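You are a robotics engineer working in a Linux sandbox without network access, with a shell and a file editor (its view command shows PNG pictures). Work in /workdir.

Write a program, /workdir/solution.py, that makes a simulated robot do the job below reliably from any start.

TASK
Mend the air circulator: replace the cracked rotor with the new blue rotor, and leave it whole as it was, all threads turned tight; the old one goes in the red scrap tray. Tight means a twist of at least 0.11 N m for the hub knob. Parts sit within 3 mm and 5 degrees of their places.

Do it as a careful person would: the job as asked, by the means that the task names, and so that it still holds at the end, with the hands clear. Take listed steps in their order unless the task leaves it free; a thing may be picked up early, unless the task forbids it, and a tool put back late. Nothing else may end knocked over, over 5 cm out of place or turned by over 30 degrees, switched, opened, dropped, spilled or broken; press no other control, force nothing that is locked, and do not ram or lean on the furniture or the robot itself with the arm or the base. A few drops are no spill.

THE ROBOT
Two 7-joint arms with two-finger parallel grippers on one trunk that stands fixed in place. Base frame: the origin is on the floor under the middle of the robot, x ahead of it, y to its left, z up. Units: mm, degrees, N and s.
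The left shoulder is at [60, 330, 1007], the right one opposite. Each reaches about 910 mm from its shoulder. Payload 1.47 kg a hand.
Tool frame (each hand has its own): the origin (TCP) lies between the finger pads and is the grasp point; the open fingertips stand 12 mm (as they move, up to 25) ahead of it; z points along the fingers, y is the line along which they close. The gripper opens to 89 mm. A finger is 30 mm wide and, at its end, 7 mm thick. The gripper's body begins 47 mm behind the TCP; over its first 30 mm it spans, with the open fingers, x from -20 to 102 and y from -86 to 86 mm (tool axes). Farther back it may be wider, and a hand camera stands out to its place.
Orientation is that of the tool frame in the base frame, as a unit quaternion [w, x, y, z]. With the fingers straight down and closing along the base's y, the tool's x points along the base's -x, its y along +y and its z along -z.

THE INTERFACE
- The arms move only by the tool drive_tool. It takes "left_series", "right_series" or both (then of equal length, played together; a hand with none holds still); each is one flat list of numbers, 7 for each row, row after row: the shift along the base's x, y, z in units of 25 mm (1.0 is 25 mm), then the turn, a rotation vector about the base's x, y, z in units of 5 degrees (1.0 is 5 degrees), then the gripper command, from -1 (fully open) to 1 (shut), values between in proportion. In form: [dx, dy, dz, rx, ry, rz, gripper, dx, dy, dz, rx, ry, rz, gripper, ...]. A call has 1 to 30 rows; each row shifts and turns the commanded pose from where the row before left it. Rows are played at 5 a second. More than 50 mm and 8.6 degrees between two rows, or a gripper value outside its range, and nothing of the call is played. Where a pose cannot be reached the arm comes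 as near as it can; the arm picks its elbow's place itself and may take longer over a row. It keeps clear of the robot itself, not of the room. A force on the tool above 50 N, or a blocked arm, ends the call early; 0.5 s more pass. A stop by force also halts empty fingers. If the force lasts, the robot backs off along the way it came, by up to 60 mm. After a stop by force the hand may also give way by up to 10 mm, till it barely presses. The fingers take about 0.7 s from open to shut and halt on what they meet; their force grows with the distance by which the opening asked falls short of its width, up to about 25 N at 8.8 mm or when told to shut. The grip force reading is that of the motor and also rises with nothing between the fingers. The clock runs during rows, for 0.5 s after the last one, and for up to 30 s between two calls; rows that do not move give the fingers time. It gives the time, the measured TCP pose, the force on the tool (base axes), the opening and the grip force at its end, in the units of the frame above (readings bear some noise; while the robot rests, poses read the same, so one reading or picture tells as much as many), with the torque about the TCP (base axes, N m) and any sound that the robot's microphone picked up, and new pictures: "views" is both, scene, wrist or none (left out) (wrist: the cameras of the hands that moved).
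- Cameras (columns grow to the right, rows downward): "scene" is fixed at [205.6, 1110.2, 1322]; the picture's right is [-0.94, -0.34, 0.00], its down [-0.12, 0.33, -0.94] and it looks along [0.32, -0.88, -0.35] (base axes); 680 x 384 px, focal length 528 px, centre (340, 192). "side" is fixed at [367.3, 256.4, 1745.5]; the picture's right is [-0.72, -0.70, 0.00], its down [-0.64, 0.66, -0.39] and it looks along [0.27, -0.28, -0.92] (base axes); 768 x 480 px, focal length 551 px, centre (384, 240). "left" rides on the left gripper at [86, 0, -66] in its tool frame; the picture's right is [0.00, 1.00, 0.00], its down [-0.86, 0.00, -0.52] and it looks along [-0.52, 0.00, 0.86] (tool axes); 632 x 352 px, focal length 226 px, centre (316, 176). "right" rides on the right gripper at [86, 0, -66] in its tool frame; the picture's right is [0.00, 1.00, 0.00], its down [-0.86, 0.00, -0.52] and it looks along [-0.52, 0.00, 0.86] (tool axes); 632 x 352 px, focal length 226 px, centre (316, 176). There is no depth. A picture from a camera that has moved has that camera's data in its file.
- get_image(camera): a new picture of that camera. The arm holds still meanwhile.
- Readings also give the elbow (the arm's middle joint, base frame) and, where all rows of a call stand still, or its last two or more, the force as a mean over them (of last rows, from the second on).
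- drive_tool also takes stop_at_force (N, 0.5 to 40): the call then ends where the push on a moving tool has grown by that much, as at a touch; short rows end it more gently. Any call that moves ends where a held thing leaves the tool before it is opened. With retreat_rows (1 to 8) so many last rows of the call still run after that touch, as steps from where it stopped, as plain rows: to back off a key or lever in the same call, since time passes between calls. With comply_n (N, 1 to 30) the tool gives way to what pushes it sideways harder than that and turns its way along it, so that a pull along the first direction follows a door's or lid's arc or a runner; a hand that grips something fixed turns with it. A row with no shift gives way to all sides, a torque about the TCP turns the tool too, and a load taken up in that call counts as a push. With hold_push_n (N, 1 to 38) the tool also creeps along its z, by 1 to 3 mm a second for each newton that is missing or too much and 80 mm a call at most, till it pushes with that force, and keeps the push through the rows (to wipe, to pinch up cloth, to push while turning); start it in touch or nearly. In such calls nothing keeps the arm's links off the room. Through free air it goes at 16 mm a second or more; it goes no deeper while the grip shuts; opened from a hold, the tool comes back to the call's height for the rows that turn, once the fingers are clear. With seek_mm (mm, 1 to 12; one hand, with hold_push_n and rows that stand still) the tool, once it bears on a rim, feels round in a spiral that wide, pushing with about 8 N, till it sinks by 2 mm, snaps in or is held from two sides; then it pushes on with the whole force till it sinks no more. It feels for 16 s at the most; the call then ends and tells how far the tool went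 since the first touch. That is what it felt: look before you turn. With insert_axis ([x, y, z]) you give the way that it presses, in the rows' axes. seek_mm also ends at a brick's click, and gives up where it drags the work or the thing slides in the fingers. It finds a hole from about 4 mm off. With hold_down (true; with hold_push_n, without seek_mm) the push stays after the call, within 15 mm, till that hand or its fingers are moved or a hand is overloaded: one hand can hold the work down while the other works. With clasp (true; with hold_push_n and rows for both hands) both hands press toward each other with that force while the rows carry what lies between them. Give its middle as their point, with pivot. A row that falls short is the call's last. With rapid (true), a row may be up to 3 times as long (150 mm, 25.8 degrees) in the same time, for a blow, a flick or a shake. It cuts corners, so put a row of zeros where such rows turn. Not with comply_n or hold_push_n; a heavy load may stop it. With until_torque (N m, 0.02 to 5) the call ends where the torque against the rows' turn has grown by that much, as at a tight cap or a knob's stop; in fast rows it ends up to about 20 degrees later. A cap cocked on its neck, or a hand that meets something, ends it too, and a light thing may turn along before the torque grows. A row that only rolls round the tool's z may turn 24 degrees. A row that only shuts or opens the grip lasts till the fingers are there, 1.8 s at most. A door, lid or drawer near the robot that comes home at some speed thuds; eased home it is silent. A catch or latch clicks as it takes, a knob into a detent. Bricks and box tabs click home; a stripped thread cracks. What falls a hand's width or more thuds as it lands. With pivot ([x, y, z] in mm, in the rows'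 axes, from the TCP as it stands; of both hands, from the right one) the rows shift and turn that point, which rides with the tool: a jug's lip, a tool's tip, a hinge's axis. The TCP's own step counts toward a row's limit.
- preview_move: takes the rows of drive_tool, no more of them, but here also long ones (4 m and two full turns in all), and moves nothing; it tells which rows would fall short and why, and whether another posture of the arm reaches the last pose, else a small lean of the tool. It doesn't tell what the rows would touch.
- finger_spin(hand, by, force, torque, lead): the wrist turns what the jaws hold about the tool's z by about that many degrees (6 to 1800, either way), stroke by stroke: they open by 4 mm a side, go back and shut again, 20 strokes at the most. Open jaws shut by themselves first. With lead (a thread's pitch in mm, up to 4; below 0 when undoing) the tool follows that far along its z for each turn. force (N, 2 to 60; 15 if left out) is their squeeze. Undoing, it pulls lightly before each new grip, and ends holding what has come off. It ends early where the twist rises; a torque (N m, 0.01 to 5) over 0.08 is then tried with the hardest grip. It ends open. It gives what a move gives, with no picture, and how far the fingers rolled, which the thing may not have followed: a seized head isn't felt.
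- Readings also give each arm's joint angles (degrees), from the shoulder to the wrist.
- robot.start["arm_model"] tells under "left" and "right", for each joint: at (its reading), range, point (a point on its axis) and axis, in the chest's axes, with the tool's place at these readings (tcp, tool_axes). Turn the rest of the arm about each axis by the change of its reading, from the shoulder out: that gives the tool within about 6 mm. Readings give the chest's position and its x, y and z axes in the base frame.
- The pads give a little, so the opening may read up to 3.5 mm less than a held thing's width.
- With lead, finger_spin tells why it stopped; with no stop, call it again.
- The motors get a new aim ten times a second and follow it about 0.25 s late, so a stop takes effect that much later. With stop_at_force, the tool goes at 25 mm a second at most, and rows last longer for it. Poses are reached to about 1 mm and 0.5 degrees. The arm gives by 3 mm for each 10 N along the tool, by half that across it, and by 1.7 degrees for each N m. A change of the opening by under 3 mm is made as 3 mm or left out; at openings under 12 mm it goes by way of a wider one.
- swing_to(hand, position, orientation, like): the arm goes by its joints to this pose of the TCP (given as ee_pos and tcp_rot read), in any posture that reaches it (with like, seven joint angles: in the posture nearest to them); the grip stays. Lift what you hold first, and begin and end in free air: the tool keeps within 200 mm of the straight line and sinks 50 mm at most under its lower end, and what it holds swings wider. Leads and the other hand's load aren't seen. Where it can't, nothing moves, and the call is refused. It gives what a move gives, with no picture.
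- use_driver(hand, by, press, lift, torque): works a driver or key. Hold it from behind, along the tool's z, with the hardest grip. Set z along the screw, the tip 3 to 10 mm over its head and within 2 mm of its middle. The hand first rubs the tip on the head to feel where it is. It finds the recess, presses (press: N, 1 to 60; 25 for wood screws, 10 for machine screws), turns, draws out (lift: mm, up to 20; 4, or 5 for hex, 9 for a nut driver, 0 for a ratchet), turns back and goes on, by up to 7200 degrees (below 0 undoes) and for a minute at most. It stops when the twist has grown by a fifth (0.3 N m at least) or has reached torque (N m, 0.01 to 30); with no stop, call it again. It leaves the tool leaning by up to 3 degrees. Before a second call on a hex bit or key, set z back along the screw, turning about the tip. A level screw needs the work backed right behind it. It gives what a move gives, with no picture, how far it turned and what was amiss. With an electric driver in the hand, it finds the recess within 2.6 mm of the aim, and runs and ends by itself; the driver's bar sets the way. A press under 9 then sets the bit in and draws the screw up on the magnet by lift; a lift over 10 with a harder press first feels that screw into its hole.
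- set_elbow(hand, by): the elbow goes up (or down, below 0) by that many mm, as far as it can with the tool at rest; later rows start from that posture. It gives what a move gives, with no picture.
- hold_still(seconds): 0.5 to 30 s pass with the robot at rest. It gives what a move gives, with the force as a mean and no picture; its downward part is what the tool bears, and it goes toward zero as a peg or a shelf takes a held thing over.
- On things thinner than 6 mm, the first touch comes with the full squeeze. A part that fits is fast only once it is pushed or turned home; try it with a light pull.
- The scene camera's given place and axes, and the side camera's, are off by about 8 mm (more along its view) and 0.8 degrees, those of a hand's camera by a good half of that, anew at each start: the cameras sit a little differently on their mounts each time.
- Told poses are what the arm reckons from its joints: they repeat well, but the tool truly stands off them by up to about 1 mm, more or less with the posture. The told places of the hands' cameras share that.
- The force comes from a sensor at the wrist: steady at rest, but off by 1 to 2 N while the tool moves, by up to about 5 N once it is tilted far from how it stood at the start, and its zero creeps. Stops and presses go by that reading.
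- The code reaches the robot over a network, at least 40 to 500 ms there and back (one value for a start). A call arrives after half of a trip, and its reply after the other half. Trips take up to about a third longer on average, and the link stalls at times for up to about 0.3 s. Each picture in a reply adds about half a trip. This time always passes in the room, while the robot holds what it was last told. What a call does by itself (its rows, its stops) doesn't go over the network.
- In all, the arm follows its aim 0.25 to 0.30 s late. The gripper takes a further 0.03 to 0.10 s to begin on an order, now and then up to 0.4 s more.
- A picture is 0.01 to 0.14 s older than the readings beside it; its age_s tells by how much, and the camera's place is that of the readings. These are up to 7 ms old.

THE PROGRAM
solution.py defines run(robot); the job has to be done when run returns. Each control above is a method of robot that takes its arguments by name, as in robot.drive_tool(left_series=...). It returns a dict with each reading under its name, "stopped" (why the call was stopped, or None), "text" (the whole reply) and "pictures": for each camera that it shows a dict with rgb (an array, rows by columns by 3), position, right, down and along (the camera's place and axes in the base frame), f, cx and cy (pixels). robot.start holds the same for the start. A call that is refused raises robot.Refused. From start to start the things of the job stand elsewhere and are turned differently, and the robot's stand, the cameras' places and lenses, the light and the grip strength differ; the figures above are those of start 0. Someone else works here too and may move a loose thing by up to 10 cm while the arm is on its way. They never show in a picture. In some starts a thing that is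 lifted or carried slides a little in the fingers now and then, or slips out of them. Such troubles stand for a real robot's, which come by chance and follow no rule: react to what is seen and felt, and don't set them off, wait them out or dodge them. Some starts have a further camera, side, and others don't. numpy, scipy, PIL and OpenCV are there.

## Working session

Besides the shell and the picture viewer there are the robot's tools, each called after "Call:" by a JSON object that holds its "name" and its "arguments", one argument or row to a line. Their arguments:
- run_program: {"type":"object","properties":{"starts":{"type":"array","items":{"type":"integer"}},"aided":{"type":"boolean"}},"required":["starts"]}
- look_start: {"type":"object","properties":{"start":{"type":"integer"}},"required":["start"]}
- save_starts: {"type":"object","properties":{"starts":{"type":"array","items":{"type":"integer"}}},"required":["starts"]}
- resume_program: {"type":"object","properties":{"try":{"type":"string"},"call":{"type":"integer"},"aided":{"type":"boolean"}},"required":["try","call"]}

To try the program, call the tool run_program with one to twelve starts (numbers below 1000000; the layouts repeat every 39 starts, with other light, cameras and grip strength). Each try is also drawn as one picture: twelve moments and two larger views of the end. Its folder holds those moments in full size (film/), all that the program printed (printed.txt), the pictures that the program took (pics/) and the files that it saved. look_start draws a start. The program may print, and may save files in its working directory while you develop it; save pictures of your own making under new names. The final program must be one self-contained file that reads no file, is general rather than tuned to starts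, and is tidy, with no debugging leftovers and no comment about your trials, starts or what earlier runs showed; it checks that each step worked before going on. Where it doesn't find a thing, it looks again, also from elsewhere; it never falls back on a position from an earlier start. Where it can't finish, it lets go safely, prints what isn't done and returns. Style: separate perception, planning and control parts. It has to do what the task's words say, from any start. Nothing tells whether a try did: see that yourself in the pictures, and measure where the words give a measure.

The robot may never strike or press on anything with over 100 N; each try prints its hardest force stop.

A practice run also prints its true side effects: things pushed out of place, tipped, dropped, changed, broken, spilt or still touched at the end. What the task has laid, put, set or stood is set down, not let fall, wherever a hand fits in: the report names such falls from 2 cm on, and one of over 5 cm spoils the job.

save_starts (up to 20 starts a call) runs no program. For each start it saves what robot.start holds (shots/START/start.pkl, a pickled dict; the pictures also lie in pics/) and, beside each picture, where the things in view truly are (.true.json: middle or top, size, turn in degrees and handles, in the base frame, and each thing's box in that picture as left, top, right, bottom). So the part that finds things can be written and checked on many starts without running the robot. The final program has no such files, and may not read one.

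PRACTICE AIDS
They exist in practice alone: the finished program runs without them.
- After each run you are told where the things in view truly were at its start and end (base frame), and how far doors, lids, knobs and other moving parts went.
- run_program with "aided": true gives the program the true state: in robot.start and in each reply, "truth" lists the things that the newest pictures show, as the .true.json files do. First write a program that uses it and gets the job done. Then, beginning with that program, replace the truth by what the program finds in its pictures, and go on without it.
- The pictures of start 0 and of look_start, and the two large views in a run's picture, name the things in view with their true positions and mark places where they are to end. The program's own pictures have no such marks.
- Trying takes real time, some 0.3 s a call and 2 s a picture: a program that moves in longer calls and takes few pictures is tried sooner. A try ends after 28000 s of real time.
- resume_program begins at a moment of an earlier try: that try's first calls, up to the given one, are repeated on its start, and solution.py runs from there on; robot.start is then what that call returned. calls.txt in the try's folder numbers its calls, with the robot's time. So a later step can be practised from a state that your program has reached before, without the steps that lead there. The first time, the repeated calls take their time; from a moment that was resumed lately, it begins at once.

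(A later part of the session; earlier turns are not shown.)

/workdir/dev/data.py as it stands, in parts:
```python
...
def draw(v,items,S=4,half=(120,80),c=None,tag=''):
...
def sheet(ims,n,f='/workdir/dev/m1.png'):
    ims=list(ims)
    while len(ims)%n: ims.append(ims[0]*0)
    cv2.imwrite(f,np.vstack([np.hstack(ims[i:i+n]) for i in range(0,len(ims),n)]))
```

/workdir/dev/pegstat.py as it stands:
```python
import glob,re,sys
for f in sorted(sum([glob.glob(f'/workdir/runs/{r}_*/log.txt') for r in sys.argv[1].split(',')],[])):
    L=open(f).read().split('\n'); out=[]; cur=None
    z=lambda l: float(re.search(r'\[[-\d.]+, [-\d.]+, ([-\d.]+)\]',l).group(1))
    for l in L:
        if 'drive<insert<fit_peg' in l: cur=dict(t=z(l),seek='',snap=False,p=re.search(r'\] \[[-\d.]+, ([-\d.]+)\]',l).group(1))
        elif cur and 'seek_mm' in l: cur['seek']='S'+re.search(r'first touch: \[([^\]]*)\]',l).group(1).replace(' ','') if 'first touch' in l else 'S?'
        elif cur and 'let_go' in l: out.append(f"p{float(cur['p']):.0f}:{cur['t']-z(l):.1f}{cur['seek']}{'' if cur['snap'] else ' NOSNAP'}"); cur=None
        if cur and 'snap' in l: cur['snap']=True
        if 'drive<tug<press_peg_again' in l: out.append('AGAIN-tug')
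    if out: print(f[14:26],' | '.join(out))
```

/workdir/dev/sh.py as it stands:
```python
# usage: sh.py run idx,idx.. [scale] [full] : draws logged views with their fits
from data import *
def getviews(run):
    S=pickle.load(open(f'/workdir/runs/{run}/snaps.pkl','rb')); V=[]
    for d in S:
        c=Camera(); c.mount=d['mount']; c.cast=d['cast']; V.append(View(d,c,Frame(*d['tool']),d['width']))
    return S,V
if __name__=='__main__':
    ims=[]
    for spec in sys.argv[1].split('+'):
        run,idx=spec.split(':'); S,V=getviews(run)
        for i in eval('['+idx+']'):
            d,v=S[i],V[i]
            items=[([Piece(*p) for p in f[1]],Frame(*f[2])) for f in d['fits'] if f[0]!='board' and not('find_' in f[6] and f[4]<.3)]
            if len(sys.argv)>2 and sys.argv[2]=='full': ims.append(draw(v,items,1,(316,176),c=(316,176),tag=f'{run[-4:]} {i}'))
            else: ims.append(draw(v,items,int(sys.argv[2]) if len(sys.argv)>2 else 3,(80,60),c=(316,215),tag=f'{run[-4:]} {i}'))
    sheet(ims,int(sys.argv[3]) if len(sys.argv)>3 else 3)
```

Call:
{"name": "run_program", "arguments": {
  "starts": [212,213,214,215,216,217,218,219,220,221,222,223]
}}

```text
start 212: the program ran to its end; ended at 887 s after 261 calls; force stops 0; side effects: none; picture: runs/035_start212/film.png
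truly, at the start (base frame, mm): circulator motor middle [664.0, -140.0, 807.0], turned -139.0 degrees; new blue rotor middle [618.0, 112.0, 757.0], turned -90.0 degrees; wire guard middle [664.0, -140.0, 878.0], turned -139.0 degrees; hub knob middle [654.0, -130.0, 873.0], turned -139.0 degrees; guard peg middle [723.0, -208.0, 858.0], turned -139.0 degrees; guard peg middle [688.0, -32.0, 858.0], turned -139.0 degrees; guard peg middle [552.0, -150.0, 858.0], turned -139.0 degrees; cracked rotor middle [654.0, -130.0, 847.0], turned -139.0 degrees; scrap top [770.0, 275.0, 746.0], turned -90.0 degrees
truly, at the end (base frame, mm): circulator motor middle [663.0, -141.0, 807.0], turned -139.0 degrees; new blue rotor middle [655.0, -130.0, 847.0], turned -139.0 degrees; wire guard middle [663.0, -141.0, 878.0], turned -139.0 degrees; hub knob middle [654.0, -131.0, 873.0], turned -149.0 degrees; guard peg middle [722.0, -210.0, 858.0], turned -143.0 degrees; guard peg middle [689.0, -33.0, 858.0], turned -140.0 degrees; guard peg middle [552.0, -150.0, 858.0], turned -131.0 degrees; cracked rotor middle [770.0, 275.0, 761.0], turned -50.0 degrees; scrap top [770.0, 275.0, 746.0], turned -90.0 degrees
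The circulator is mended.

start 213: the program ran to its end; ended at 915 s after 273 calls; force stops 0; side effects: none; picture: runs/035_start213/film.png
truly, at the start (base frame, mm): circulator motor middle [452.0, -127.0, 807.0], turned -41.0 degrees; new blue rotor middle [365.0, 191.0, 757.0], turned -177.0 degrees; wire guard middle [452.0, -127.0, 878.0], turned -41.0 degrees; hub knob middle [443.0, -137.0, 873.0], turned -41.0 degrees; guard peg middle [510.0, -58.0, 858.0], turned -41.0 degrees; guard peg middle [340.0, -118.0, 858.0], turned -41.0 degrees; guard peg middle [477.0, -235.0, 858.0], turned -41.0 degrees; cracked rotor middle [443.0, -137.0, 847.0], turned -41.0 degrees; scrap top [559.0, 309.0, 746.0], turned -91.0 degrees; blue job board middle [484.0, -25.0, 743.0], turned -91.0 degrees; red scrap tray middle [559.0, 309.0, 758.0], turned -91.0 degrees
truly, at the end (base frame, mm): circulator motor middle [451.0, -128.0, 807.0], turned -40.0 degrees; new blue rotor middle [442.0, -138.0, 847.0], turned 141.0 degrees; wire guard middle [451.0, -128.0, 878.0], turned -40.0 degrees; hub knob middle [442.0, -139.0, 873.0], turned -44.0 degrees; guard peg middle [509.0, -59.0, 858.0], turned -39.0 degrees; guard peg middle [340.0, -121.0, 858.0], turned -50.0 degrees; guard peg middle [478.0, -236.0, 858.0], turned -39.0 degrees; cracked rotor middle [560.0, 309.0, 761.0], turned 5.0 degrees; scrap top [559.0, 309.0, 746.0], turned -91.0 degrees; red scrap tray middle [559.0, 309.0, 758.0], turned -91.0 degrees
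fit the guard: the guard is not where it was
The circulator is mended.

start 214: the program ran to its end; ended at 855 s after 253 calls; force stops 0; side effects: none; picture: runs/035_start214/film.png
truly, at the start (base frame, mm): circulator motor middle [586.0, -71.0, 807.0], turned -93.0 degrees; new blue rotor middle [553.0, 127.0, 757.0], turned -91.0 degrees; wire guard middle [586.0, -71.0, 878.0], turned -93.0 degrees; hub knob middle [572.0, -71.0, 873.0], turned -93.0 degrees; guard peg middle [676.0, -76.0, 858.0], turned -93.0 degrees; guard peg middle [525.0, 22.0, 858.0], turned -93.0 degrees; guard peg middle [516.0, -158.0, 858.0], turned -93.0 degrees; cracked rotor middle [572.0, -71.0, 847.0], turned -93.0 degrees; scrap top [707.0, 288.0, 746.0], turned -91.0 degrees
truly, at the end (base frame, mm): circulator motor middle [586.0, -71.0, 807.0], turned -92.0 degrees; new blue rotor middle [572.0, -70.0, 847.0], turned -92.0 degrees; wire guard middle [586.0, -71.0, 878.0], turned -92.0 degrees; hub knob middle [572.0, -71.0, 873.0], turned -107.0 degrees; guard peg middle [676.0, -75.0, 858.0], turned -94.0 degrees; guard peg middle [524.0, 21.0, 858.0], turned -93.0 degrees; guard peg middle [516.0, -158.0, 858.0], turned -93.0 degrees; cracked rotor middle [708.0, 286.0, 761.0], turned -47.0 degrees; scrap top [707.0, 288.0, 746.0], turned -91.0 degrees
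The circulator is mended.

start 215: the program ran to its end; ended at 834 s after 260 calls; force stops 0; side effects: none; picture: runs/035_start215/film.png
truly, at the start (base frame, mm): circulator motor middle [501.0, -210.0, 807.0], turned -87.0 degrees; new blue rotor middle [414.0, 128.0, 757.0], turned -90.0 degrees; wire guard middle [501.0, -210.0, 878.0], turned -87.0 degrees; hub knob middle [487.0, -210.0, 873.0], turned -87.0 degrees; guard peg middle [591.0, -205.0, 858.0], turned -87.0 degrees; guard peg middle [431.0, -123.0, 858.0], turned -87.0 degrees; guard peg middle [440.0, -303.0, 858.0], turned -87.0 degrees; cracked rotor middle [487.0, -210.0, 847.0], turned -87.0 degrees; scrap top [566.0, 291.0, 746.0], turned -90.0 degrees; blue job board middle [496.0, -44.0, 743.0], turned -90.0 degrees; red scrap tray middle [566.0, 291.0, 758.0], turned -90.0 degrees
truly, at the end (base frame, mm): circulator motor middle [501.0, -210.0, 807.0], turned -87.0 degrees; new blue rotor middle [487.0, -210.0, 847.0], turned -87.0 degrees; wire guard middle [502.0, -210.0, 878.0], turned -87.0 degrees; hub knob middle [487.0, -211.0, 873.0], turned -116.0 degrees; guard peg middle [591.0, -205.0, 858.0], turned -89.0 degrees; guard peg middle [431.0, -124.0, 858.0], turned -88.0 degrees; guard peg middle [440.0, -304.0, 858.0], turned -87.0 degrees; cracked rotor middle [567.0, 292.0, 761.0], turned -147.0 degrees; scrap top [566.0, 291.0, 746.0], turned -90.0 degrees; red scrap tray middle [566.0, 291.0, 758.0], turned -90.0 degrees
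The circulator is mended.

start 216: the program ran to its end; ended at 920 s after 270 calls; force stops 0; side effects: none; picture: runs/035_start216/film.png
truly, at the start (base frame, mm): circulator motor middle [712.0, -155.0, 807.0], turned -94.0 degrees; new blue rotor middle [549.0, 80.0, 757.0], turned -165.0 degrees; wire guard middle [712.0, -155.0, 878.0], turned -94.0 degrees; hub knob middle [698.0, -154.0, 873.0], turned -94.0 degrees; guard peg middle [802.0, -160.0, 858.0], turned -94.0 degrees; guard peg middle [652.0, -61.0, 858.0], turned -94.0 degrees; guard peg middle [641.0, -241.0, 858.0], turned -94.0 degrees; cracked rotor middle [698.0, -154.0, 847.0], turned -94.0 degrees; scrap top [751.0, 236.0, 746.0], turned -89.0 degrees; red scrap tray middle [751.0, 236.0, 758.0], turned -89.0 degrees
truly, at the end (base frame, mm): circulator motor middle [710.0, -154.0, 807.0], turned -94.0 degrees; new blue rotor middle [697.0, -153.0, 847.0], turned 176.0 degrees; wire guard middle [710.0, -154.0, 878.0], turned -95.0 degrees; hub knob middle [696.0, -153.0, 873.0], turned -90.0 degrees; guard peg middle [800.0, -161.0, 858.0], turned -87.0 degrees; guard peg middle [651.0, -59.0, 858.0], turned -91.0 degrees; guard peg middle [637.0, -239.0, 858.0], turned -95.0 degrees; cracked rotor middle [751.0, 235.0, 761.0], turned -34.0 degrees; scrap top [751.0, 236.0, 746.0], turned -89.0 degrees
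The circulator is mended.

start 217: the program ran to its end; ended at 867 s after 270 calls; force stops 0; side effects: none; picture: runs/035_start217/film.png
truly, at the start (base frame, mm): circulator motor middle [713.0, -150.0, 807.0], turned -70.0 degrees; new blue rotor middle [562.0, 192.0, 757.0], turned 80.0 degrees; wire guard middle [713.0, -150.0, 878.0], turned -70.0 degrees; hub knob middle [700.0, -155.0, 873.0], turned -70.0 degrees; guard peg middle [798.0, -118.0, 858.0], turned -70.0 degrees; guard peg middle [620.0, -88.0, 858.0], turned -70.0 degrees; guard peg middle [683.0, -257.0, 858.0], turned -70.0 degrees; cracked rotor middle [700.0, -155.0, 847.0], turned -70.0 degrees; scrap top [765.0, 280.0, 746.0], turned -91.0 degrees
truly, at the end (base frame, mm): circulator motor middle [713.0, -150.0, 807.0], turned -70.0 degrees; new blue rotor middle [701.0, -155.0, 847.0], turned 21.0 degrees; wire guard middle [713.0, -150.0, 878.0], turned -70.0 degrees; hub knob middle [700.0, -155.0, 873.0], turned 105.0 degrees; guard peg middle [798.0, -119.0, 858.0], turned -70.0 degrees; guard peg middle [620.0, -88.0, 858.0], turned -69.0 degrees; guard peg middle [682.0, -257.0, 858.0], turned -71.0 degrees; cracked rotor middle [765.0, 279.0, 761.0], turned 36.0 degrees; scrap top [765.0, 280.0, 746.0], turned -91.0 degrees
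The circulator is mended.

start 218: the program ran to its end; ended at 833 s after 255 calls; force stops 0; side effects: none; picture: runs/035_start218/film.png
truly, at the start (base frame, mm): circulator motor middle [477.0, -162.0, 807.0], turned -131.0 degrees; new blue rotor middle [418.0, 112.0, 757.0], turned -90.0 degrees; wire guard middle [477.0, -162.0, 878.0], turned -131.0 degrees; hub knob middle [467.0, -153.0, 873.0], turned -131.0 degrees; guard peg middle [545.0, -222.0, 858.0], turned -131.0 degrees; guard peg middle [487.0, -51.0, 858.0], turned -131.0 degrees; guard peg middle [368.0, -186.0, 858.0], turned -131.0 degrees; cracked rotor middle [467.0, -153.0, 847.0], turned -131.0 degrees; scrap top [570.0, 275.0, 746.0], turned -90.0 degrees
truly, at the end (base frame, mm): circulator motor middle [478.0, -162.0, 807.0], turned -132.0 degrees; new blue rotor middle [468.0, -152.0, 847.0], turned -132.0 degrees; wire guard middle [478.0, -162.0, 878.0], turned -132.0 degrees; hub knob middle [468.0, -153.0, 873.0], turned -135.0 degrees; guard peg middle [545.0, -222.0, 859.0], turned -154.0 degrees; guard peg middle [489.0, -51.0, 858.0], turned -132.0 degrees; guard peg middle [369.0, -185.0, 858.0], turned -133.0 degrees; cracked rotor middle [571.0, 275.0, 761.0], turned -87.0 degrees; scrap top [570.0, 275.0, 746.0], turned -90.0 degrees
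The circulator is mended.

start 219: the program ran to its end; ended at 907 s after 284 calls; force stops 0; side effects: none; picture: runs/035_start219/film.png
truly, at the start (base frame, mm): circulator motor middle [598.0, -121.0, 807.0], turned -128.0 degrees; new blue rotor middle [504.0, 247.0, 757.0], turned -103.0 degrees; wire guard middle [598.0, -121.0, 878.0], turned -128.0 degrees; hub knob middle [587.0, -112.0, 873.0], turned -128.0 degrees; guard peg middle [669.0, -176.0, 858.0], turned -128.0 degrees; guard peg middle [601.0, -9.0, 858.0], turned -128.0 degrees; guard peg middle [490.0, -151.0, 858.0], turned -128.0 degrees; cracked rotor middle [587.0, -112.0, 847.0], turned -128.0 degrees; scrap top [704.0, 327.0, 746.0], turned -90.0 degrees
truly, at the end (base frame, mm): circulator motor middle [598.0, -122.0, 807.0], turned -129.0 degrees; new blue rotor middle [587.0, -112.0, 847.0], turned -38.0 degrees; wire guard middle [598.0, -121.0, 878.0], turned -128.0 degrees; hub knob middle [587.0, -113.0, 873.0], turned 59.0 degrees; guard peg middle [668.0, -178.0, 858.0], turned 40.0 degrees; guard peg middle [602.0, -10.0, 858.0], turned -127.0 degrees; guard peg middle [490.0, -151.0, 858.0], turned -129.0 degrees; cracked rotor middle [705.0, 326.0, 761.0], turned -83.0 degrees; scrap top [704.0, 327.0, 746.0], turned -90.0 degrees
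The circulator is mended.

start 220: the program ran to its end; ended at 856 s after 260 calls; force stops 0; side effects: none; picture: runs/035_start220/film.png
truly, at the start (base frame, mm): circulator motor middle [568.0, -134.0, 807.0], turned -97.0 degrees; new blue rotor middle [451.0, 118.0, 757.0], turned 32.0 degrees; wire guard middle [568.0, -134.0, 878.0], turned -97.0 degrees; hub knob middle [555.0, -133.0, 873.0], turned -97.0 degrees; guard peg middle [658.0, -145.0, 858.0], turned -97.0 degrees; guard peg middle [514.0, -37.0, 858.0], turned -97.0 degrees; guard peg middle [492.0, -216.0, 858.0], turned -97.0 degrees; cracked rotor middle [555.0, -133.0, 847.0], turned -97.0 degrees; scrap top [657.0, 285.0, 746.0], turned -89.0 degrees; blue job board middle [591.0, -51.0, 743.0], turned -89.0 degrees
truly, at the end (base frame, mm): circulator motor middle [567.0, -134.0, 807.0], turned -97.0 degrees; new blue rotor middle [553.0, -132.0, 847.0], turned -7.0 degrees; wire guard middle [567.0, -134.0, 878.0], turned -97.0 degrees; hub knob middle [553.0, -132.0, 873.0], turned -90.0 degrees; guard peg middle [657.0, -144.0, 858.0], turned -100.0 degrees; guard peg middle [512.0, -37.0, 858.0], turned -110.0 degrees; guard peg middle [491.0, -216.0, 859.0], turned -110.0 degrees; cracked rotor middle [657.0, 285.0, 761.0], turned 9.0 degrees; scrap top [657.0, 285.0, 746.0], turned -89.0 degrees
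The circulator is mended.

start 221: the program ran to its end; ended at 918 s after 275 calls; force stops 0; side effects: none; picture: runs/035_start221/film.png
truly, at the start (base frame, mm): circulator motor middle [600.0, -201.0, 807.0], turned -120.0 degrees; new blue rotor middle [554.0, 79.0, 757.0], turned -90.0 degrees; wire guard middle [600.0, -201.0, 878.0], turned -120.0 degrees; hub knob middle [588.0, -194.0, 873.0], turned -120.0 degrees; guard peg middle [678.0, -246.0, 858.0], turned -120.0 degrees; guard peg middle [587.0, -90.0, 858.0], turned -120.0 degrees; guard peg middle [498.0, -247.0, 858.0], turned -120.0 degrees; cracked rotor middle [588.0, -194.0, 847.0], turned -120.0 degrees; scrap top [705.0, 243.0, 746.0], turned -90.0 degrees; blue job board middle [637.0, -93.0, 743.0], turned -90.0 degrees
truly, at the end (base frame, mm): circulator motor middle [600.0, -201.0, 807.0], turned -120.0 degrees; new blue rotor middle [588.0, -194.0, 847.0], turned -120.0 degrees; wire guard middle [600.0, -201.0, 878.0], turned -119.0 degrees; hub knob middle [588.0, -194.0, 873.0], turned 46.0 degrees; guard peg middle [678.0, -245.0, 858.0], turned -121.0 degrees; guard peg middle [587.0, -90.0, 859.0], turned -132.0 degrees; guard peg middle [498.0, -247.0, 858.0], turned -120.0 degrees; cracked rotor middle [705.0, 243.0, 761.0], turned -134.0 degrees; scrap top [705.0, 243.0, 746.0], turned -90.0 degrees
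The circulator is mended.

start 222: the program ran to its end; ended at 938 s after 296 calls; force stops 0; side effects: none; picture: runs/035_start222/film.png
truly, at the start (base frame, mm): circulator motor middle [586.0, -187.0, 807.0], turned -99.0 degrees; new blue rotor middle [568.0, 62.0, 757.0], turned -90.0 degrees; wire guard middle [586.0, -187.0, 878.0], turned -99.0 degrees; hub knob middle [573.0, -184.0, 873.0], turned -99.0 degrees; guard peg middle [675.0, -201.0, 858.0], turned -99.0 degrees; guard peg middle [536.0, -87.0, 858.0], turned -99.0 degrees; guard peg middle [507.0, -265.0, 858.0], turned -99.0 degrees; cracked rotor middle [573.0, -184.0, 847.0], turned -99.0 degrees; scrap top [720.0, 225.0, 746.0], turned -90.0 degrees; blue job board middle [650.0, -110.0, 743.0], turned -90.0 degrees
truly, at the end (base frame, mm): circulator motor middle [587.0, -187.0, 807.0], turned -99.0 degrees; new blue rotor middle [573.0, -185.0, 847.0], turned -99.0 degrees; wire guard middle [586.0, -188.0, 878.0], turned -100.0 degrees; hub knob middle [573.0, -185.0, 873.0], turned -90.0 degrees; guard peg middle [675.0, -202.0, 858.0], turned -101.0 degrees; guard peg middle [536.0, -88.0, 858.0], turned -104.0 degrees; guard peg middle [507.0, -266.0, 858.0], turned 36.0 degrees; cracked rotor middle [720.0, 225.0, 761.0], turned -115.0 degrees; scrap top [720.0, 225.0, 746.0], turned -90.0 degrees
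take out the pegs: the right hand cannot get the third peg to its place
The circulator is mended.

start 223: the program ran to its end; ended at 873 s after 273 calls; force stops 0; side effects: none; picture: runs/035_start223/film.png
truly, at the start (base frame, mm): circulator motor middle [600.0, -179.0, 807.0], turned -122.0 degrees; new blue rotor middle [557.0, 100.0, 757.0], turned -91.0 degrees; wire guard middle [600.0, -179.0, 878.0], turned -122.0 degrees; hub knob middle [588.0, -172.0, 873.0], turned -122.0 degrees; guard peg middle [677.0, -227.0, 858.0], turned -122.0 degrees; guard peg middle [591.0, -68.0, 858.0], turned -122.0 degrees; guard peg middle [496.0, -221.0, 858.0], turned -122.0 degrees; cracked rotor middle [588.0, -172.0, 847.0], turned -122.0 degrees; scrap top [711.0, 261.0, 746.0], turned -91.0 degrees; blue job board middle [637.0, -73.0, 743.0], turned -91.0 degrees
truly, at the end (base frame, mm): circulator motor middle [600.0, -179.0, 807.0], turned -122.0 degrees; new blue rotor middle [589.0, -172.0, 847.0], turned -122.0 degrees; wire guard middle [600.0, -179.0, 878.0], turned -122.0 degrees; hub knob middle [588.0, -172.0, 873.0], turned -137.0 degrees; guard peg middle [677.0, -227.0, 858.0], turned -127.0 degrees; guard peg middle [592.0, -68.0, 858.0], turned -120.0 degrees; guard peg middle [497.0, -221.0, 858.0], turned -103.0 degrees; cracked rotor middle [712.0, 261.0, 761.0], turned -137.0 degrees; scrap top [711.0, 261.0, 746.0], turned -91.0 degrees
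The circulator is mended.
```

```bash
cd /workdir; cp -r dev/src dev/src_ok035; python dev/pegstat.py 035; grep -B14 -A12 '!!!!!' runs/035_start222/log.txt | cut -c1-210; grep -h "spin<" runs/035_start21[2-5]/log.txt | cut -c1-420
```

```text
035_start212 p0:12.9 | p-10:10.6 | p-17:10.2
035_start213 p-17:12.5 | p-30:9.1 | p-42:10.0
035_start214 p-10:12.0 | p10:12.1 | p-24:10.5
035_start215 p-30:12.9S-0.1,0.6,-7.4 | p-36:11.2 | p0:11.2
035_start216 p0:13.9S-0.8,-2.8,-8.3 | p-0:13.4S-0.9,2.8,-6.5 | p21:10.4
035_start217 p-0:11.5 | p-0:11.9 | p20:10.5
035_start218 p-10:12.9S0.1,0.2,-6.3 | p-24:15.4S-0.1,0.0,-6.2 | p-42:10.5
035_start219 p0:13.2S0.0,-1.2,-8.1 | p-0:10.6 | p-17:10.5
035_start220 p-0:12.4 | p-17:13.4S-0.7,0.3,-5.7 | p-42:10.0
035_start221 p-0:12.0 | p-17:13.9S-2.7,-2.2,-8.4 | p-42:9.4
035_start222 p-30:3.7 NOSNAP | p-0:12.1 | p-0:10.2 | p-17:13.2S-0.9,1.2,-8.0
035_start223 p-0:10.0 | p-10:12.4 | p-42:9.8 NOSNAP
  82.3 r drive<press<feel_board<survey {'hold_push_n': 3} [673.5, -348.2, 765.7] [-0.0, 0.0] F [-2.0, 0.0, 4.0] w 44.0 
  85.1 r drive<back_out<feel_board<survey  [673.8, -349.6, 952.6] [-0.0, -0.0] F [0.0, 0.0, -0.0] w 44.0 
  85.1 FELT 740.86 -> 742.26
  85.1 CAL [1.07, 0.95, -7.35, -0.02, -0.09, -0.31] [[572.9, -185.4, 742.2], [514.9, -310.9, 742.2]] [0.69, 0.62, 0.57, 0.56, 0.58, 0.38, 0.4, 0.56, 0.56, 0.57, 0.58, 0.61, 0.76, 0.51, 0.42, 0.71, 0.61, 0.69, 0
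  85.1 ===== take out the pegs
  97.6 r drive<move<travel<grasp  [501.3, -277.2, 932.2] [237.0, -42.0] F [0.0, 0.0, -0.0] w 31.2 
  98.8 r drive<move<travel<grasp  [500.5, -276.2, 934.2] [237.0, -42.0] F [0.0, 0.0, -0.0] w 31.2 
 100.8 r drive<grasp<pick_up<take {'stop_at_force': 8} [500.7, -275.9, 903.2] [237.0, -42.0] F [0.0, -0.0, 0.0] w 31.2 
 100.8 LOOK 13 grasp<pick_up<take
 100.8    fit fan see<grasp 0.42/137 moved [-1.2, -1.7, 0.3] 0.2 
 102.3 r drive<move<grasp<pick_up  [499.3, -278.0, 903.3] [237.0, -42.0] F [-0.0, 0.0, 0.0] w 31.2 
 104.1 r drive<grasp<pick_up<take {'stop_at_force': 5} [499.6, -277.7, 882.7] [237.0, -42.0] F [0.0, 0.0, -0.0] w 31.2 
 105.3 r drive<shut<grasp<pick_up  [499.2, -277.3, 882.8] [237.0, -42.0] F [-1.0, 1.0, 1.0] w 19.2 
 107.0 r drive<lift<pick_up<take {'stop_at_force': 16} [499.5, -278.4, 904.6] [237.0, -42.0] F [0.0, 0.0, -0.0] w 19.2 ['heard: pop']
 107.0 !!!!! the right hand cannot get the third peg to its place
 108.5 r drive<back_out<recover<attempt  [499.6, -278.3, 966.2] [237.0, -42.0] F [0.0, 0.0, 0.0] w 19.2 
 113.1 r drive<move<travel<arrive  [525.7, -367.4, 835.3] [-30.0, -42.0] F [0.0, 0.0, -0.0] w 19.2 
 113.1 LOOK 14 see_held<stand_in_socket<take_out_pegs
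 113.1    fit peg fit_held<see_held 0.00/0 moved [0.3, -0.2, -0.4] 0.0 
 113.1    fit socket stand_in_socket<take_out_pegs 0.66/33 moved [0.4, -0.1, -0.3] 0.0 
 114.5 r drive<move<hover<stand_in_socket  [525.1, -367.4, 805.5] [-30.0, -42.0] F [0.0, 0.0, -0.0] w 19.2 
 115.8 r drive<move<insert<stand_in_socket  [526.0, -366.9, 803.7] [-30.0, -42.0] F [0.0, -0.0, -0.0] w 19.2 
 117.6 r drive<insert<stand_in_socket<take_out_pegs {'stop_at_force': 4} [526.7, -366.7, 795.4] [-30.0, -41.0] F [3.0, 1.0, -2.0] w 19.2 ['stopped in row 6 (right hand): TOUCH']
 119.8 r drive<press<insert<stand_in_socket {'hold_push_n': 8.0, 'comply_n': 2} [527.1, -367.1, 784.5] [-30.0, -42.0] F [2.0, 0.0, 8.0] w 18.8 
 121.5 r drive<open<let_go<stand_in_socket  [527.0, -367.2, 784.8] [-30.0, -42.0] F [0.0, -0.0, -0.0] w 30.8 
 122.7 r drive<move<let_go<stand_in_socket  [526.7, -366.4, 807.2] [-30.0, -42.0] F [-0.0, 0.0, 0.0] w 30.8 
 124.0 r drive<move<let_go<stand_in_socket  [526.8, -367.3, 810.5] [-30.0, -42.0] F [-0.0, 0.0, 0.0] w 30.8 
 290.6 r spin<spin_knob<spin_off_knob<unscrew_knob {'by': -1800, 'force': 25, 'lead': -1.5} [654.1, -130.2, 894.6] [196.0, -1.0] F [-0.0, 0.0, 0.0] w 42.0 ['fingers rolled: -901.0', 'strokes: 7']
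 353.8 r spin<spin_knob<spin_off_knob<unscrew_knob {'by': -1800, 'force': 25, 'lead': -1.5} [653.7, -130.5, 897.4] [196.0, -1.0] F [0.0, 0.0, -0.0] w 41.5 ['fingers rolled: -720.0', 'strokes: 5']
 413.2 r spin<spin_knob<spin_off_knob<unscrew_knob {'by': -1800, 'force': 25, 'lead': -1.5} [652.9, -131.2, 905.6] [196.0, -1.0] F [0.0, 0.0, -0.0] w 27.2 ['fingers rolled: -720.0', 'strokes: 5', 'stopped: it has come off its thread and is still held']
 625.0 r spin<spin_knob<screw_knob<st {'by': 1800, 'force': 25, 'lead': 1.5, 'torque': 0.24} [653.9, -130.6, 895.1] [215.0, -1.0] F [0.0, 0.0, 0.0] w 41.2 ['fingers rolled: 950.0', 'strokes: 6']
 688.0 r spin<spin_knob<screw_knob<st {'by': 1800, 'force': 25, 'lead': 1.5, 'torque': 0.24} [653.7, -130.8, 893.6] [206.0, -0.0] F [0.0, 0.0, 0.0] w 41.2 ['fingers rolled: 910.0', 'strokes: 6']
 722.8 r spin<spin_knob<screw_knob<st {'by': 1800, 'force': 25, 'lead': 1.5, 'torque': 0.24} [654.3, -130.7, 893.3] [3.0, 0.0] F [0.0, -0.0, 0.0] w 41.2 ['fingers rolled: 183.0', 'strokes: 4', 'stopped: the twist at the wrist rose to the torque asked for']
 311.1 r spin<spin_knob<spin_off_knob<unscrew_knob {'by': -1800, 'force': 25, 'lead': -1.5} [442.4, -138.4, 897.7] [180.0, -0.0] F [0.0, -0.0, 0.0] w 41.1 ['fingers rolled: -871.0', 'strokes: 7']
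 372.9 r spin<spin_knob<spin_off_knob<unscrew_knob {'by': -1800, 'force': 25, 'lead': -1.5} [441.8, -138.5, 900.7] [180.0, 0.0] F [0.0, -1.0, 0.0] w 41.1 ['fingers rolled: -720.0', 'strokes: 5']
 431.7 r spin<spin_knob<spin_off_knob<unscrew_knob {'by': -1800, 'force': 25, 'lead': -1.5} [442.2, -138.6, 908.3] [180.0, -0.0] F [0.0, -1.0, 0.0] w 26.8 ['fingers rolled: -720.0', 'strokes: 5', 'stopped: it has come off its thread and is still held']
 637.2 r spin<spin_knob<screw_knob<st {'by': 1800, 'force': 25, 'lead': 1.5, 'torque': 0.24} [441.8, -138.6, 897.3] [230.0, -1.0] F [0.0, -1.0, -0.0] w 41.1 ['fingers rolled: 950.0', 'strokes: 6']
 698.7 r spin<spin_knob<screw_knob<st {'by': 1800, 'force': 25, 'lead': 1.5, 'torque': 0.24} [441.3, -138.0, 894.6] [230.0, -1.0] F [-0.0, -1.0, -0.0] w 41.1 ['fingers rolled: 900.0', 'strokes: 6']
 735.1 r spin<spin_knob<screw_knob<st {'by': 1800, 'force': 25, 'lead': 1.5, 'torque': 0.24} [442.2, -138.8, 893.7] [1.0, 1.0] F [0.0, -1.0, -0.0] w 41.1 ['fingers rolled: 207.0', 'strokes: 4', 'stopped: the twist at the wrist rose to the torque asked for']
 272.1 r spin<spin_knob<spin_off_knob<unscrew_knob {'by': -1800, 'force': 25, 'lead': -1.5} [572.0, -71.0, 895.8] [210.0, -0.0] F [-0.0, 0.0, 0.0] w 42.1 ['fingers rolled: -901.0', 'strokes: 7']
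 334.5 r spin<spin_knob<spin_off_knob<unscrew_knob {'by': -1800, 'force': 25, 'lead': -1.5} [572.2, -71.1, 898.7] [210.0, 0.0] F [-0.0, 0.0, 0.0] w 42.1 ['fingers rolled: -720.0', 'strokes: 5']
 394.3 r spin<spin_knob<spin_off_knob<unscrew_knob {'by': -1800, 'force': 25, 'lead': -1.5} [572.8, -71.0, 907.8] [210.0, 0.0] F [-0.0, 0.0, 0.0] w 27.7 ['fingers rolled: -720.0', 'strokes: 5', 'stopped: it has come off its thread and is still held']
 601.0 r spin<spin_knob<screw_knob<st {'by': 1800, 'force': 25, 'lead': 1.5, 'torque': 0.24} [572.8, -70.2, 895.4] [220.0, 0.0] F [-0.0, -0.0, 1.0] w 41.3 ['fingers rolled: 960.0', 'strokes: 6']
 663.8 r spin<spin_knob<screw_knob<st {'by': 1800, 'force': 25, 'lead': 1.5, 'torque': 0.24} [572.3, -70.9, 893.3] [220.0, -0.0] F [-0.0, 0.0, 1.0] w 41.3 ['fingers rolled: 900.0', 'strokes: 6']
 697.9 r spin<spin_knob<screw_knob<st {'by': 1800, 'force': 25, 'lead': 1.5, 'torque': 0.24} [571.9, -71.0, 892.9] [15.0, -0.0] F [-0.0, -0.0, 1.0] w 41.3 ['fingers rolled: 183.0', 'strokes: 4', 'stopped: the twist at the wrist rose to the torque asked for']
 275.6 r spin<spin_knob<spin_off_knob<unscrew_knob {'by': -1800, 'force': 25, 'lead': -1.5} [488.1, -211.1, 898.1] [166.0, -1.0] F [-0.0, 0.0, 0.0] w 41.1 ['fingers rolled: -871.0', 'strokes: 7']
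 349.1 r spin<spin_knob<spin_off_knob<unscrew_knob {'by': -1800, 'force': 25, 'lead': -1.5} [487.9, -211.0, 901.7] [166.0, 0.0] F [-0.0, -0.0, -0.0] w 41.1 ['fingers rolled: -900.0', 'strokes: 6']
 393.9 r spin<spin_knob<spin_off_knob<unscrew_knob {'by': -1800, 'force': 25, 'lead': -1.5} [487.9, -211.1, 908.7] [166.0, -0.0] F [-0.0, -0.0, -1.0] w 27.3 ['fingers rolled: -540.0', 'strokes: 4', 'stopped: it has come off its thread and is still held']
 589.1 r spin<spin_knob<screw_knob<st {'by': 1800, 'force': 25, 'lead': 1.5, 'torque': 0.24} [487.9, -210.7, 896.3] [224.0, -0.0] F [-0.0, 0.0, -0.0] w 41.1 ['fingers rolled: 940.0', 'strokes: 6']
 651.2 r spin<spin_knob<screw_knob<st {'by': 1800, 'force': 25, 'lead': 1.5, 'torque': 0.24} [488.3, -210.2, 893.5] [224.0, -0.0] F [-0.0, -0.0, -0.0] w 41.1 ['fingers rolled: 900.0', 'strokes: 6']
 686.3 r spin<spin_knob<screw_knob<st {'by': 1800, 'force': 25, 'lead': 1.5, 'torque': 0.24} [487.8, -210.9, 892.9] [29.0, 1.0] F [-1.0, 0.0, -1.0] w 40.8 ['fingers rolled: 239.0', 'strokes: 4', 'stopped: the twist at the wrist rose to the torque asked for']
```

View /workdir/runs/035_start213/film.png

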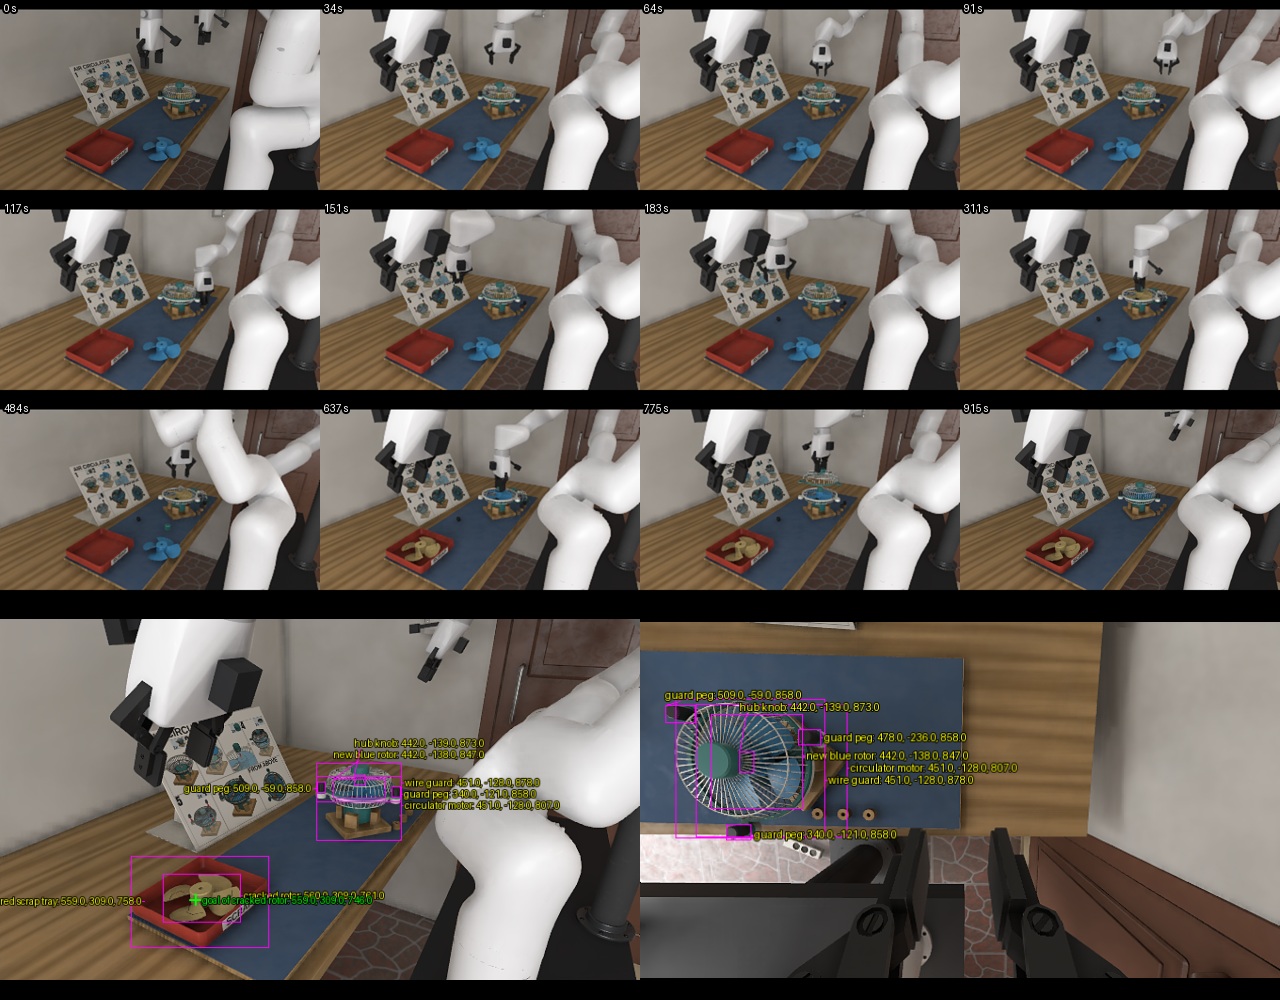

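```bash
cd /workdir/dev; export OMP_NUM_THREADS=1 OPENBLAS_NUM_THREADS=1; grep -n "LOOK" ../runs/033_start210/log.txt | sed -n 22,40p | cut -c1-80; grep -A14 "LOOK.*grasp<pick_up<rescue" ../runs/033_start210/log.txt | head -16 | cut -c1-200; grep -n "LOOK" ../runs/033_start206/log.txt | tail -42 | head -8 | cut -c1-80
```

```text
129: 254.3 LOOK 21 views_round<track_down<search
132: 262.2 LOOK 22 views_round<track_down<search
134: 265.7 LOOK 23 views_round<track_down<search
140: 284.4 LOOK 24 grasp<pick_up<rescue
148: 294.5 LOOK 25 views_round<track_down<search
150: 297.8 LOOK 26 views_round<track_down<search
152: 301.2 LOOK 27 views_round<track_down<search
155: 308.7 LOOK 28 views_round<track_down<search
157: 312.1 LOOK 29 views_round<track_down<search
163: 327.9 LOOK 30 grasp<pick_up<rescue
171: 337.8 LOOK 31 views_round<track_down<search
173: 341.1 LOOK 32 views_round<track_down<search
175: 344.5 LOOK 33 views_round<track_down<search
178: 352.0 LOOK 34 views_round<track_down<search
180: 355.4 LOOK 35 views_round<track_down<search
186: 369.7 LOOK 36 grasp<pick_up<rescue
194: 380.1 LOOK 37 views_round<track_down<search
196: 383.4 LOOK 38 views_round<track_down<search
198: 386.8 LOOK 39 views_round<track_down<search
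 284.4 LOOK 24 grasp<pick_up<rescue
 284.4    fit guard fit_near<see 0.60/196 moved [-0.1, 0.1, -0.3] 0.3 err [-0.3, -0.8, 51.7] yaw 59.6 tilt 0.3/180
 285.8 r drive<move<grasp<pick_up  [586.1, -586.0, 868.6] [-0.0, -0.0] F [-0.0, -0.0, -0.0] w 61.5 
 287.4 r drive<grasp<pick_up<rescue {'stop_at_force': 5} [586.1, -585.6, 850.9] [-0.0, -0.0] F [-0.0, -0.0, -0.0] w 61.5 
 288.8 r drive<shut<grasp<pick_up  [586.0, -585.7, 850.7] [-0.0, -0.0] F [-0.0, -0.0, -0.0] w 0.0 
 290.2 r drive<open<recover<attempt  [586.0, -585.7, 850.7] [-0.0, -0.0] F [-0.0, -0.0, -0.0] w 29.9 
 292.2 r drive<back_out<recover<attempt  [585.5, -586.2, 969.9] [-0.0, -0.0] F [0.0, -0.0, -1.0] w 29.9 
 294.5 r drive<move<travel<views_round  [532.8, -560.7, 952.5] [-26.0, 28.0] F [-1.0, 0.0, 0.0] w 88.7 
 294.5 LOOK 25 views_round<track_down<search
 297.8 r drive<move<travel<views_round  [581.9, -590.2, 962.7] [49.0, 10.0] F [-0.0, -0.0, -1.0] w 88.7 
 297.8 LOOK 26 views_round<track_down<search
 301.2 r drive<move<travel<views_round  [581.8, -577.8, 963.2] [119.0, 5.0] F [-0.0, -0.0, -0.0] w 88.7 
 301.2 LOOK 27 views_round<track_down<search
 307.9 r drive<move<travel<views_round  [587.7, -581.3, 963.2] [260.0, 10.0] F [-1.0, -0.0, 0.0] w 88.7 
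 308.7 r drive<move<travel<views_round  [587.7, -581.2, 963.2] [260.0, 10.0] F [-0.0, -0.0, 0.0] w 88.7 
--
176: 482.2 LOOK 28 views_round<calibrate_near<pick_up
179: 490.1 LOOK 29 views_round<calibrate_near<pick_up
181: 493.8 LOOK 30 views_round<calibrate_near<pick_up
185: 504.0 LOOK 31 grasp<pick_up<take
194: 517.1 LOOK 32 see_held<set_down<take_off_rotor
202: 523.7 LOOK 33 set_down<take_off_rotor<st
209: 538.5 LOOK 34 grasp<pick_up<take
223: 556.6 LOOK 35 views_round<track_down<search
```

```bash
cd /workdir/dev; export OMP_NUM_THREADS=1 OPENBLAS_NUM_THREADS=1; python - <<'EOF'
from sh import *
ims=[]
S,V=getviews('033_start210')
for i in (19,24,25,26): ims.append(draw(V[i],[],1,(316,176),c=(316,176),tag=str(i)))
S,V=getviews('033_start206')
for i in (35,36): ims.append(draw(V[i],[],1,(316,176),c=(316,176),tag=str(i)))
sheet(ims,2)
EOF
```

```text
(no output)
```

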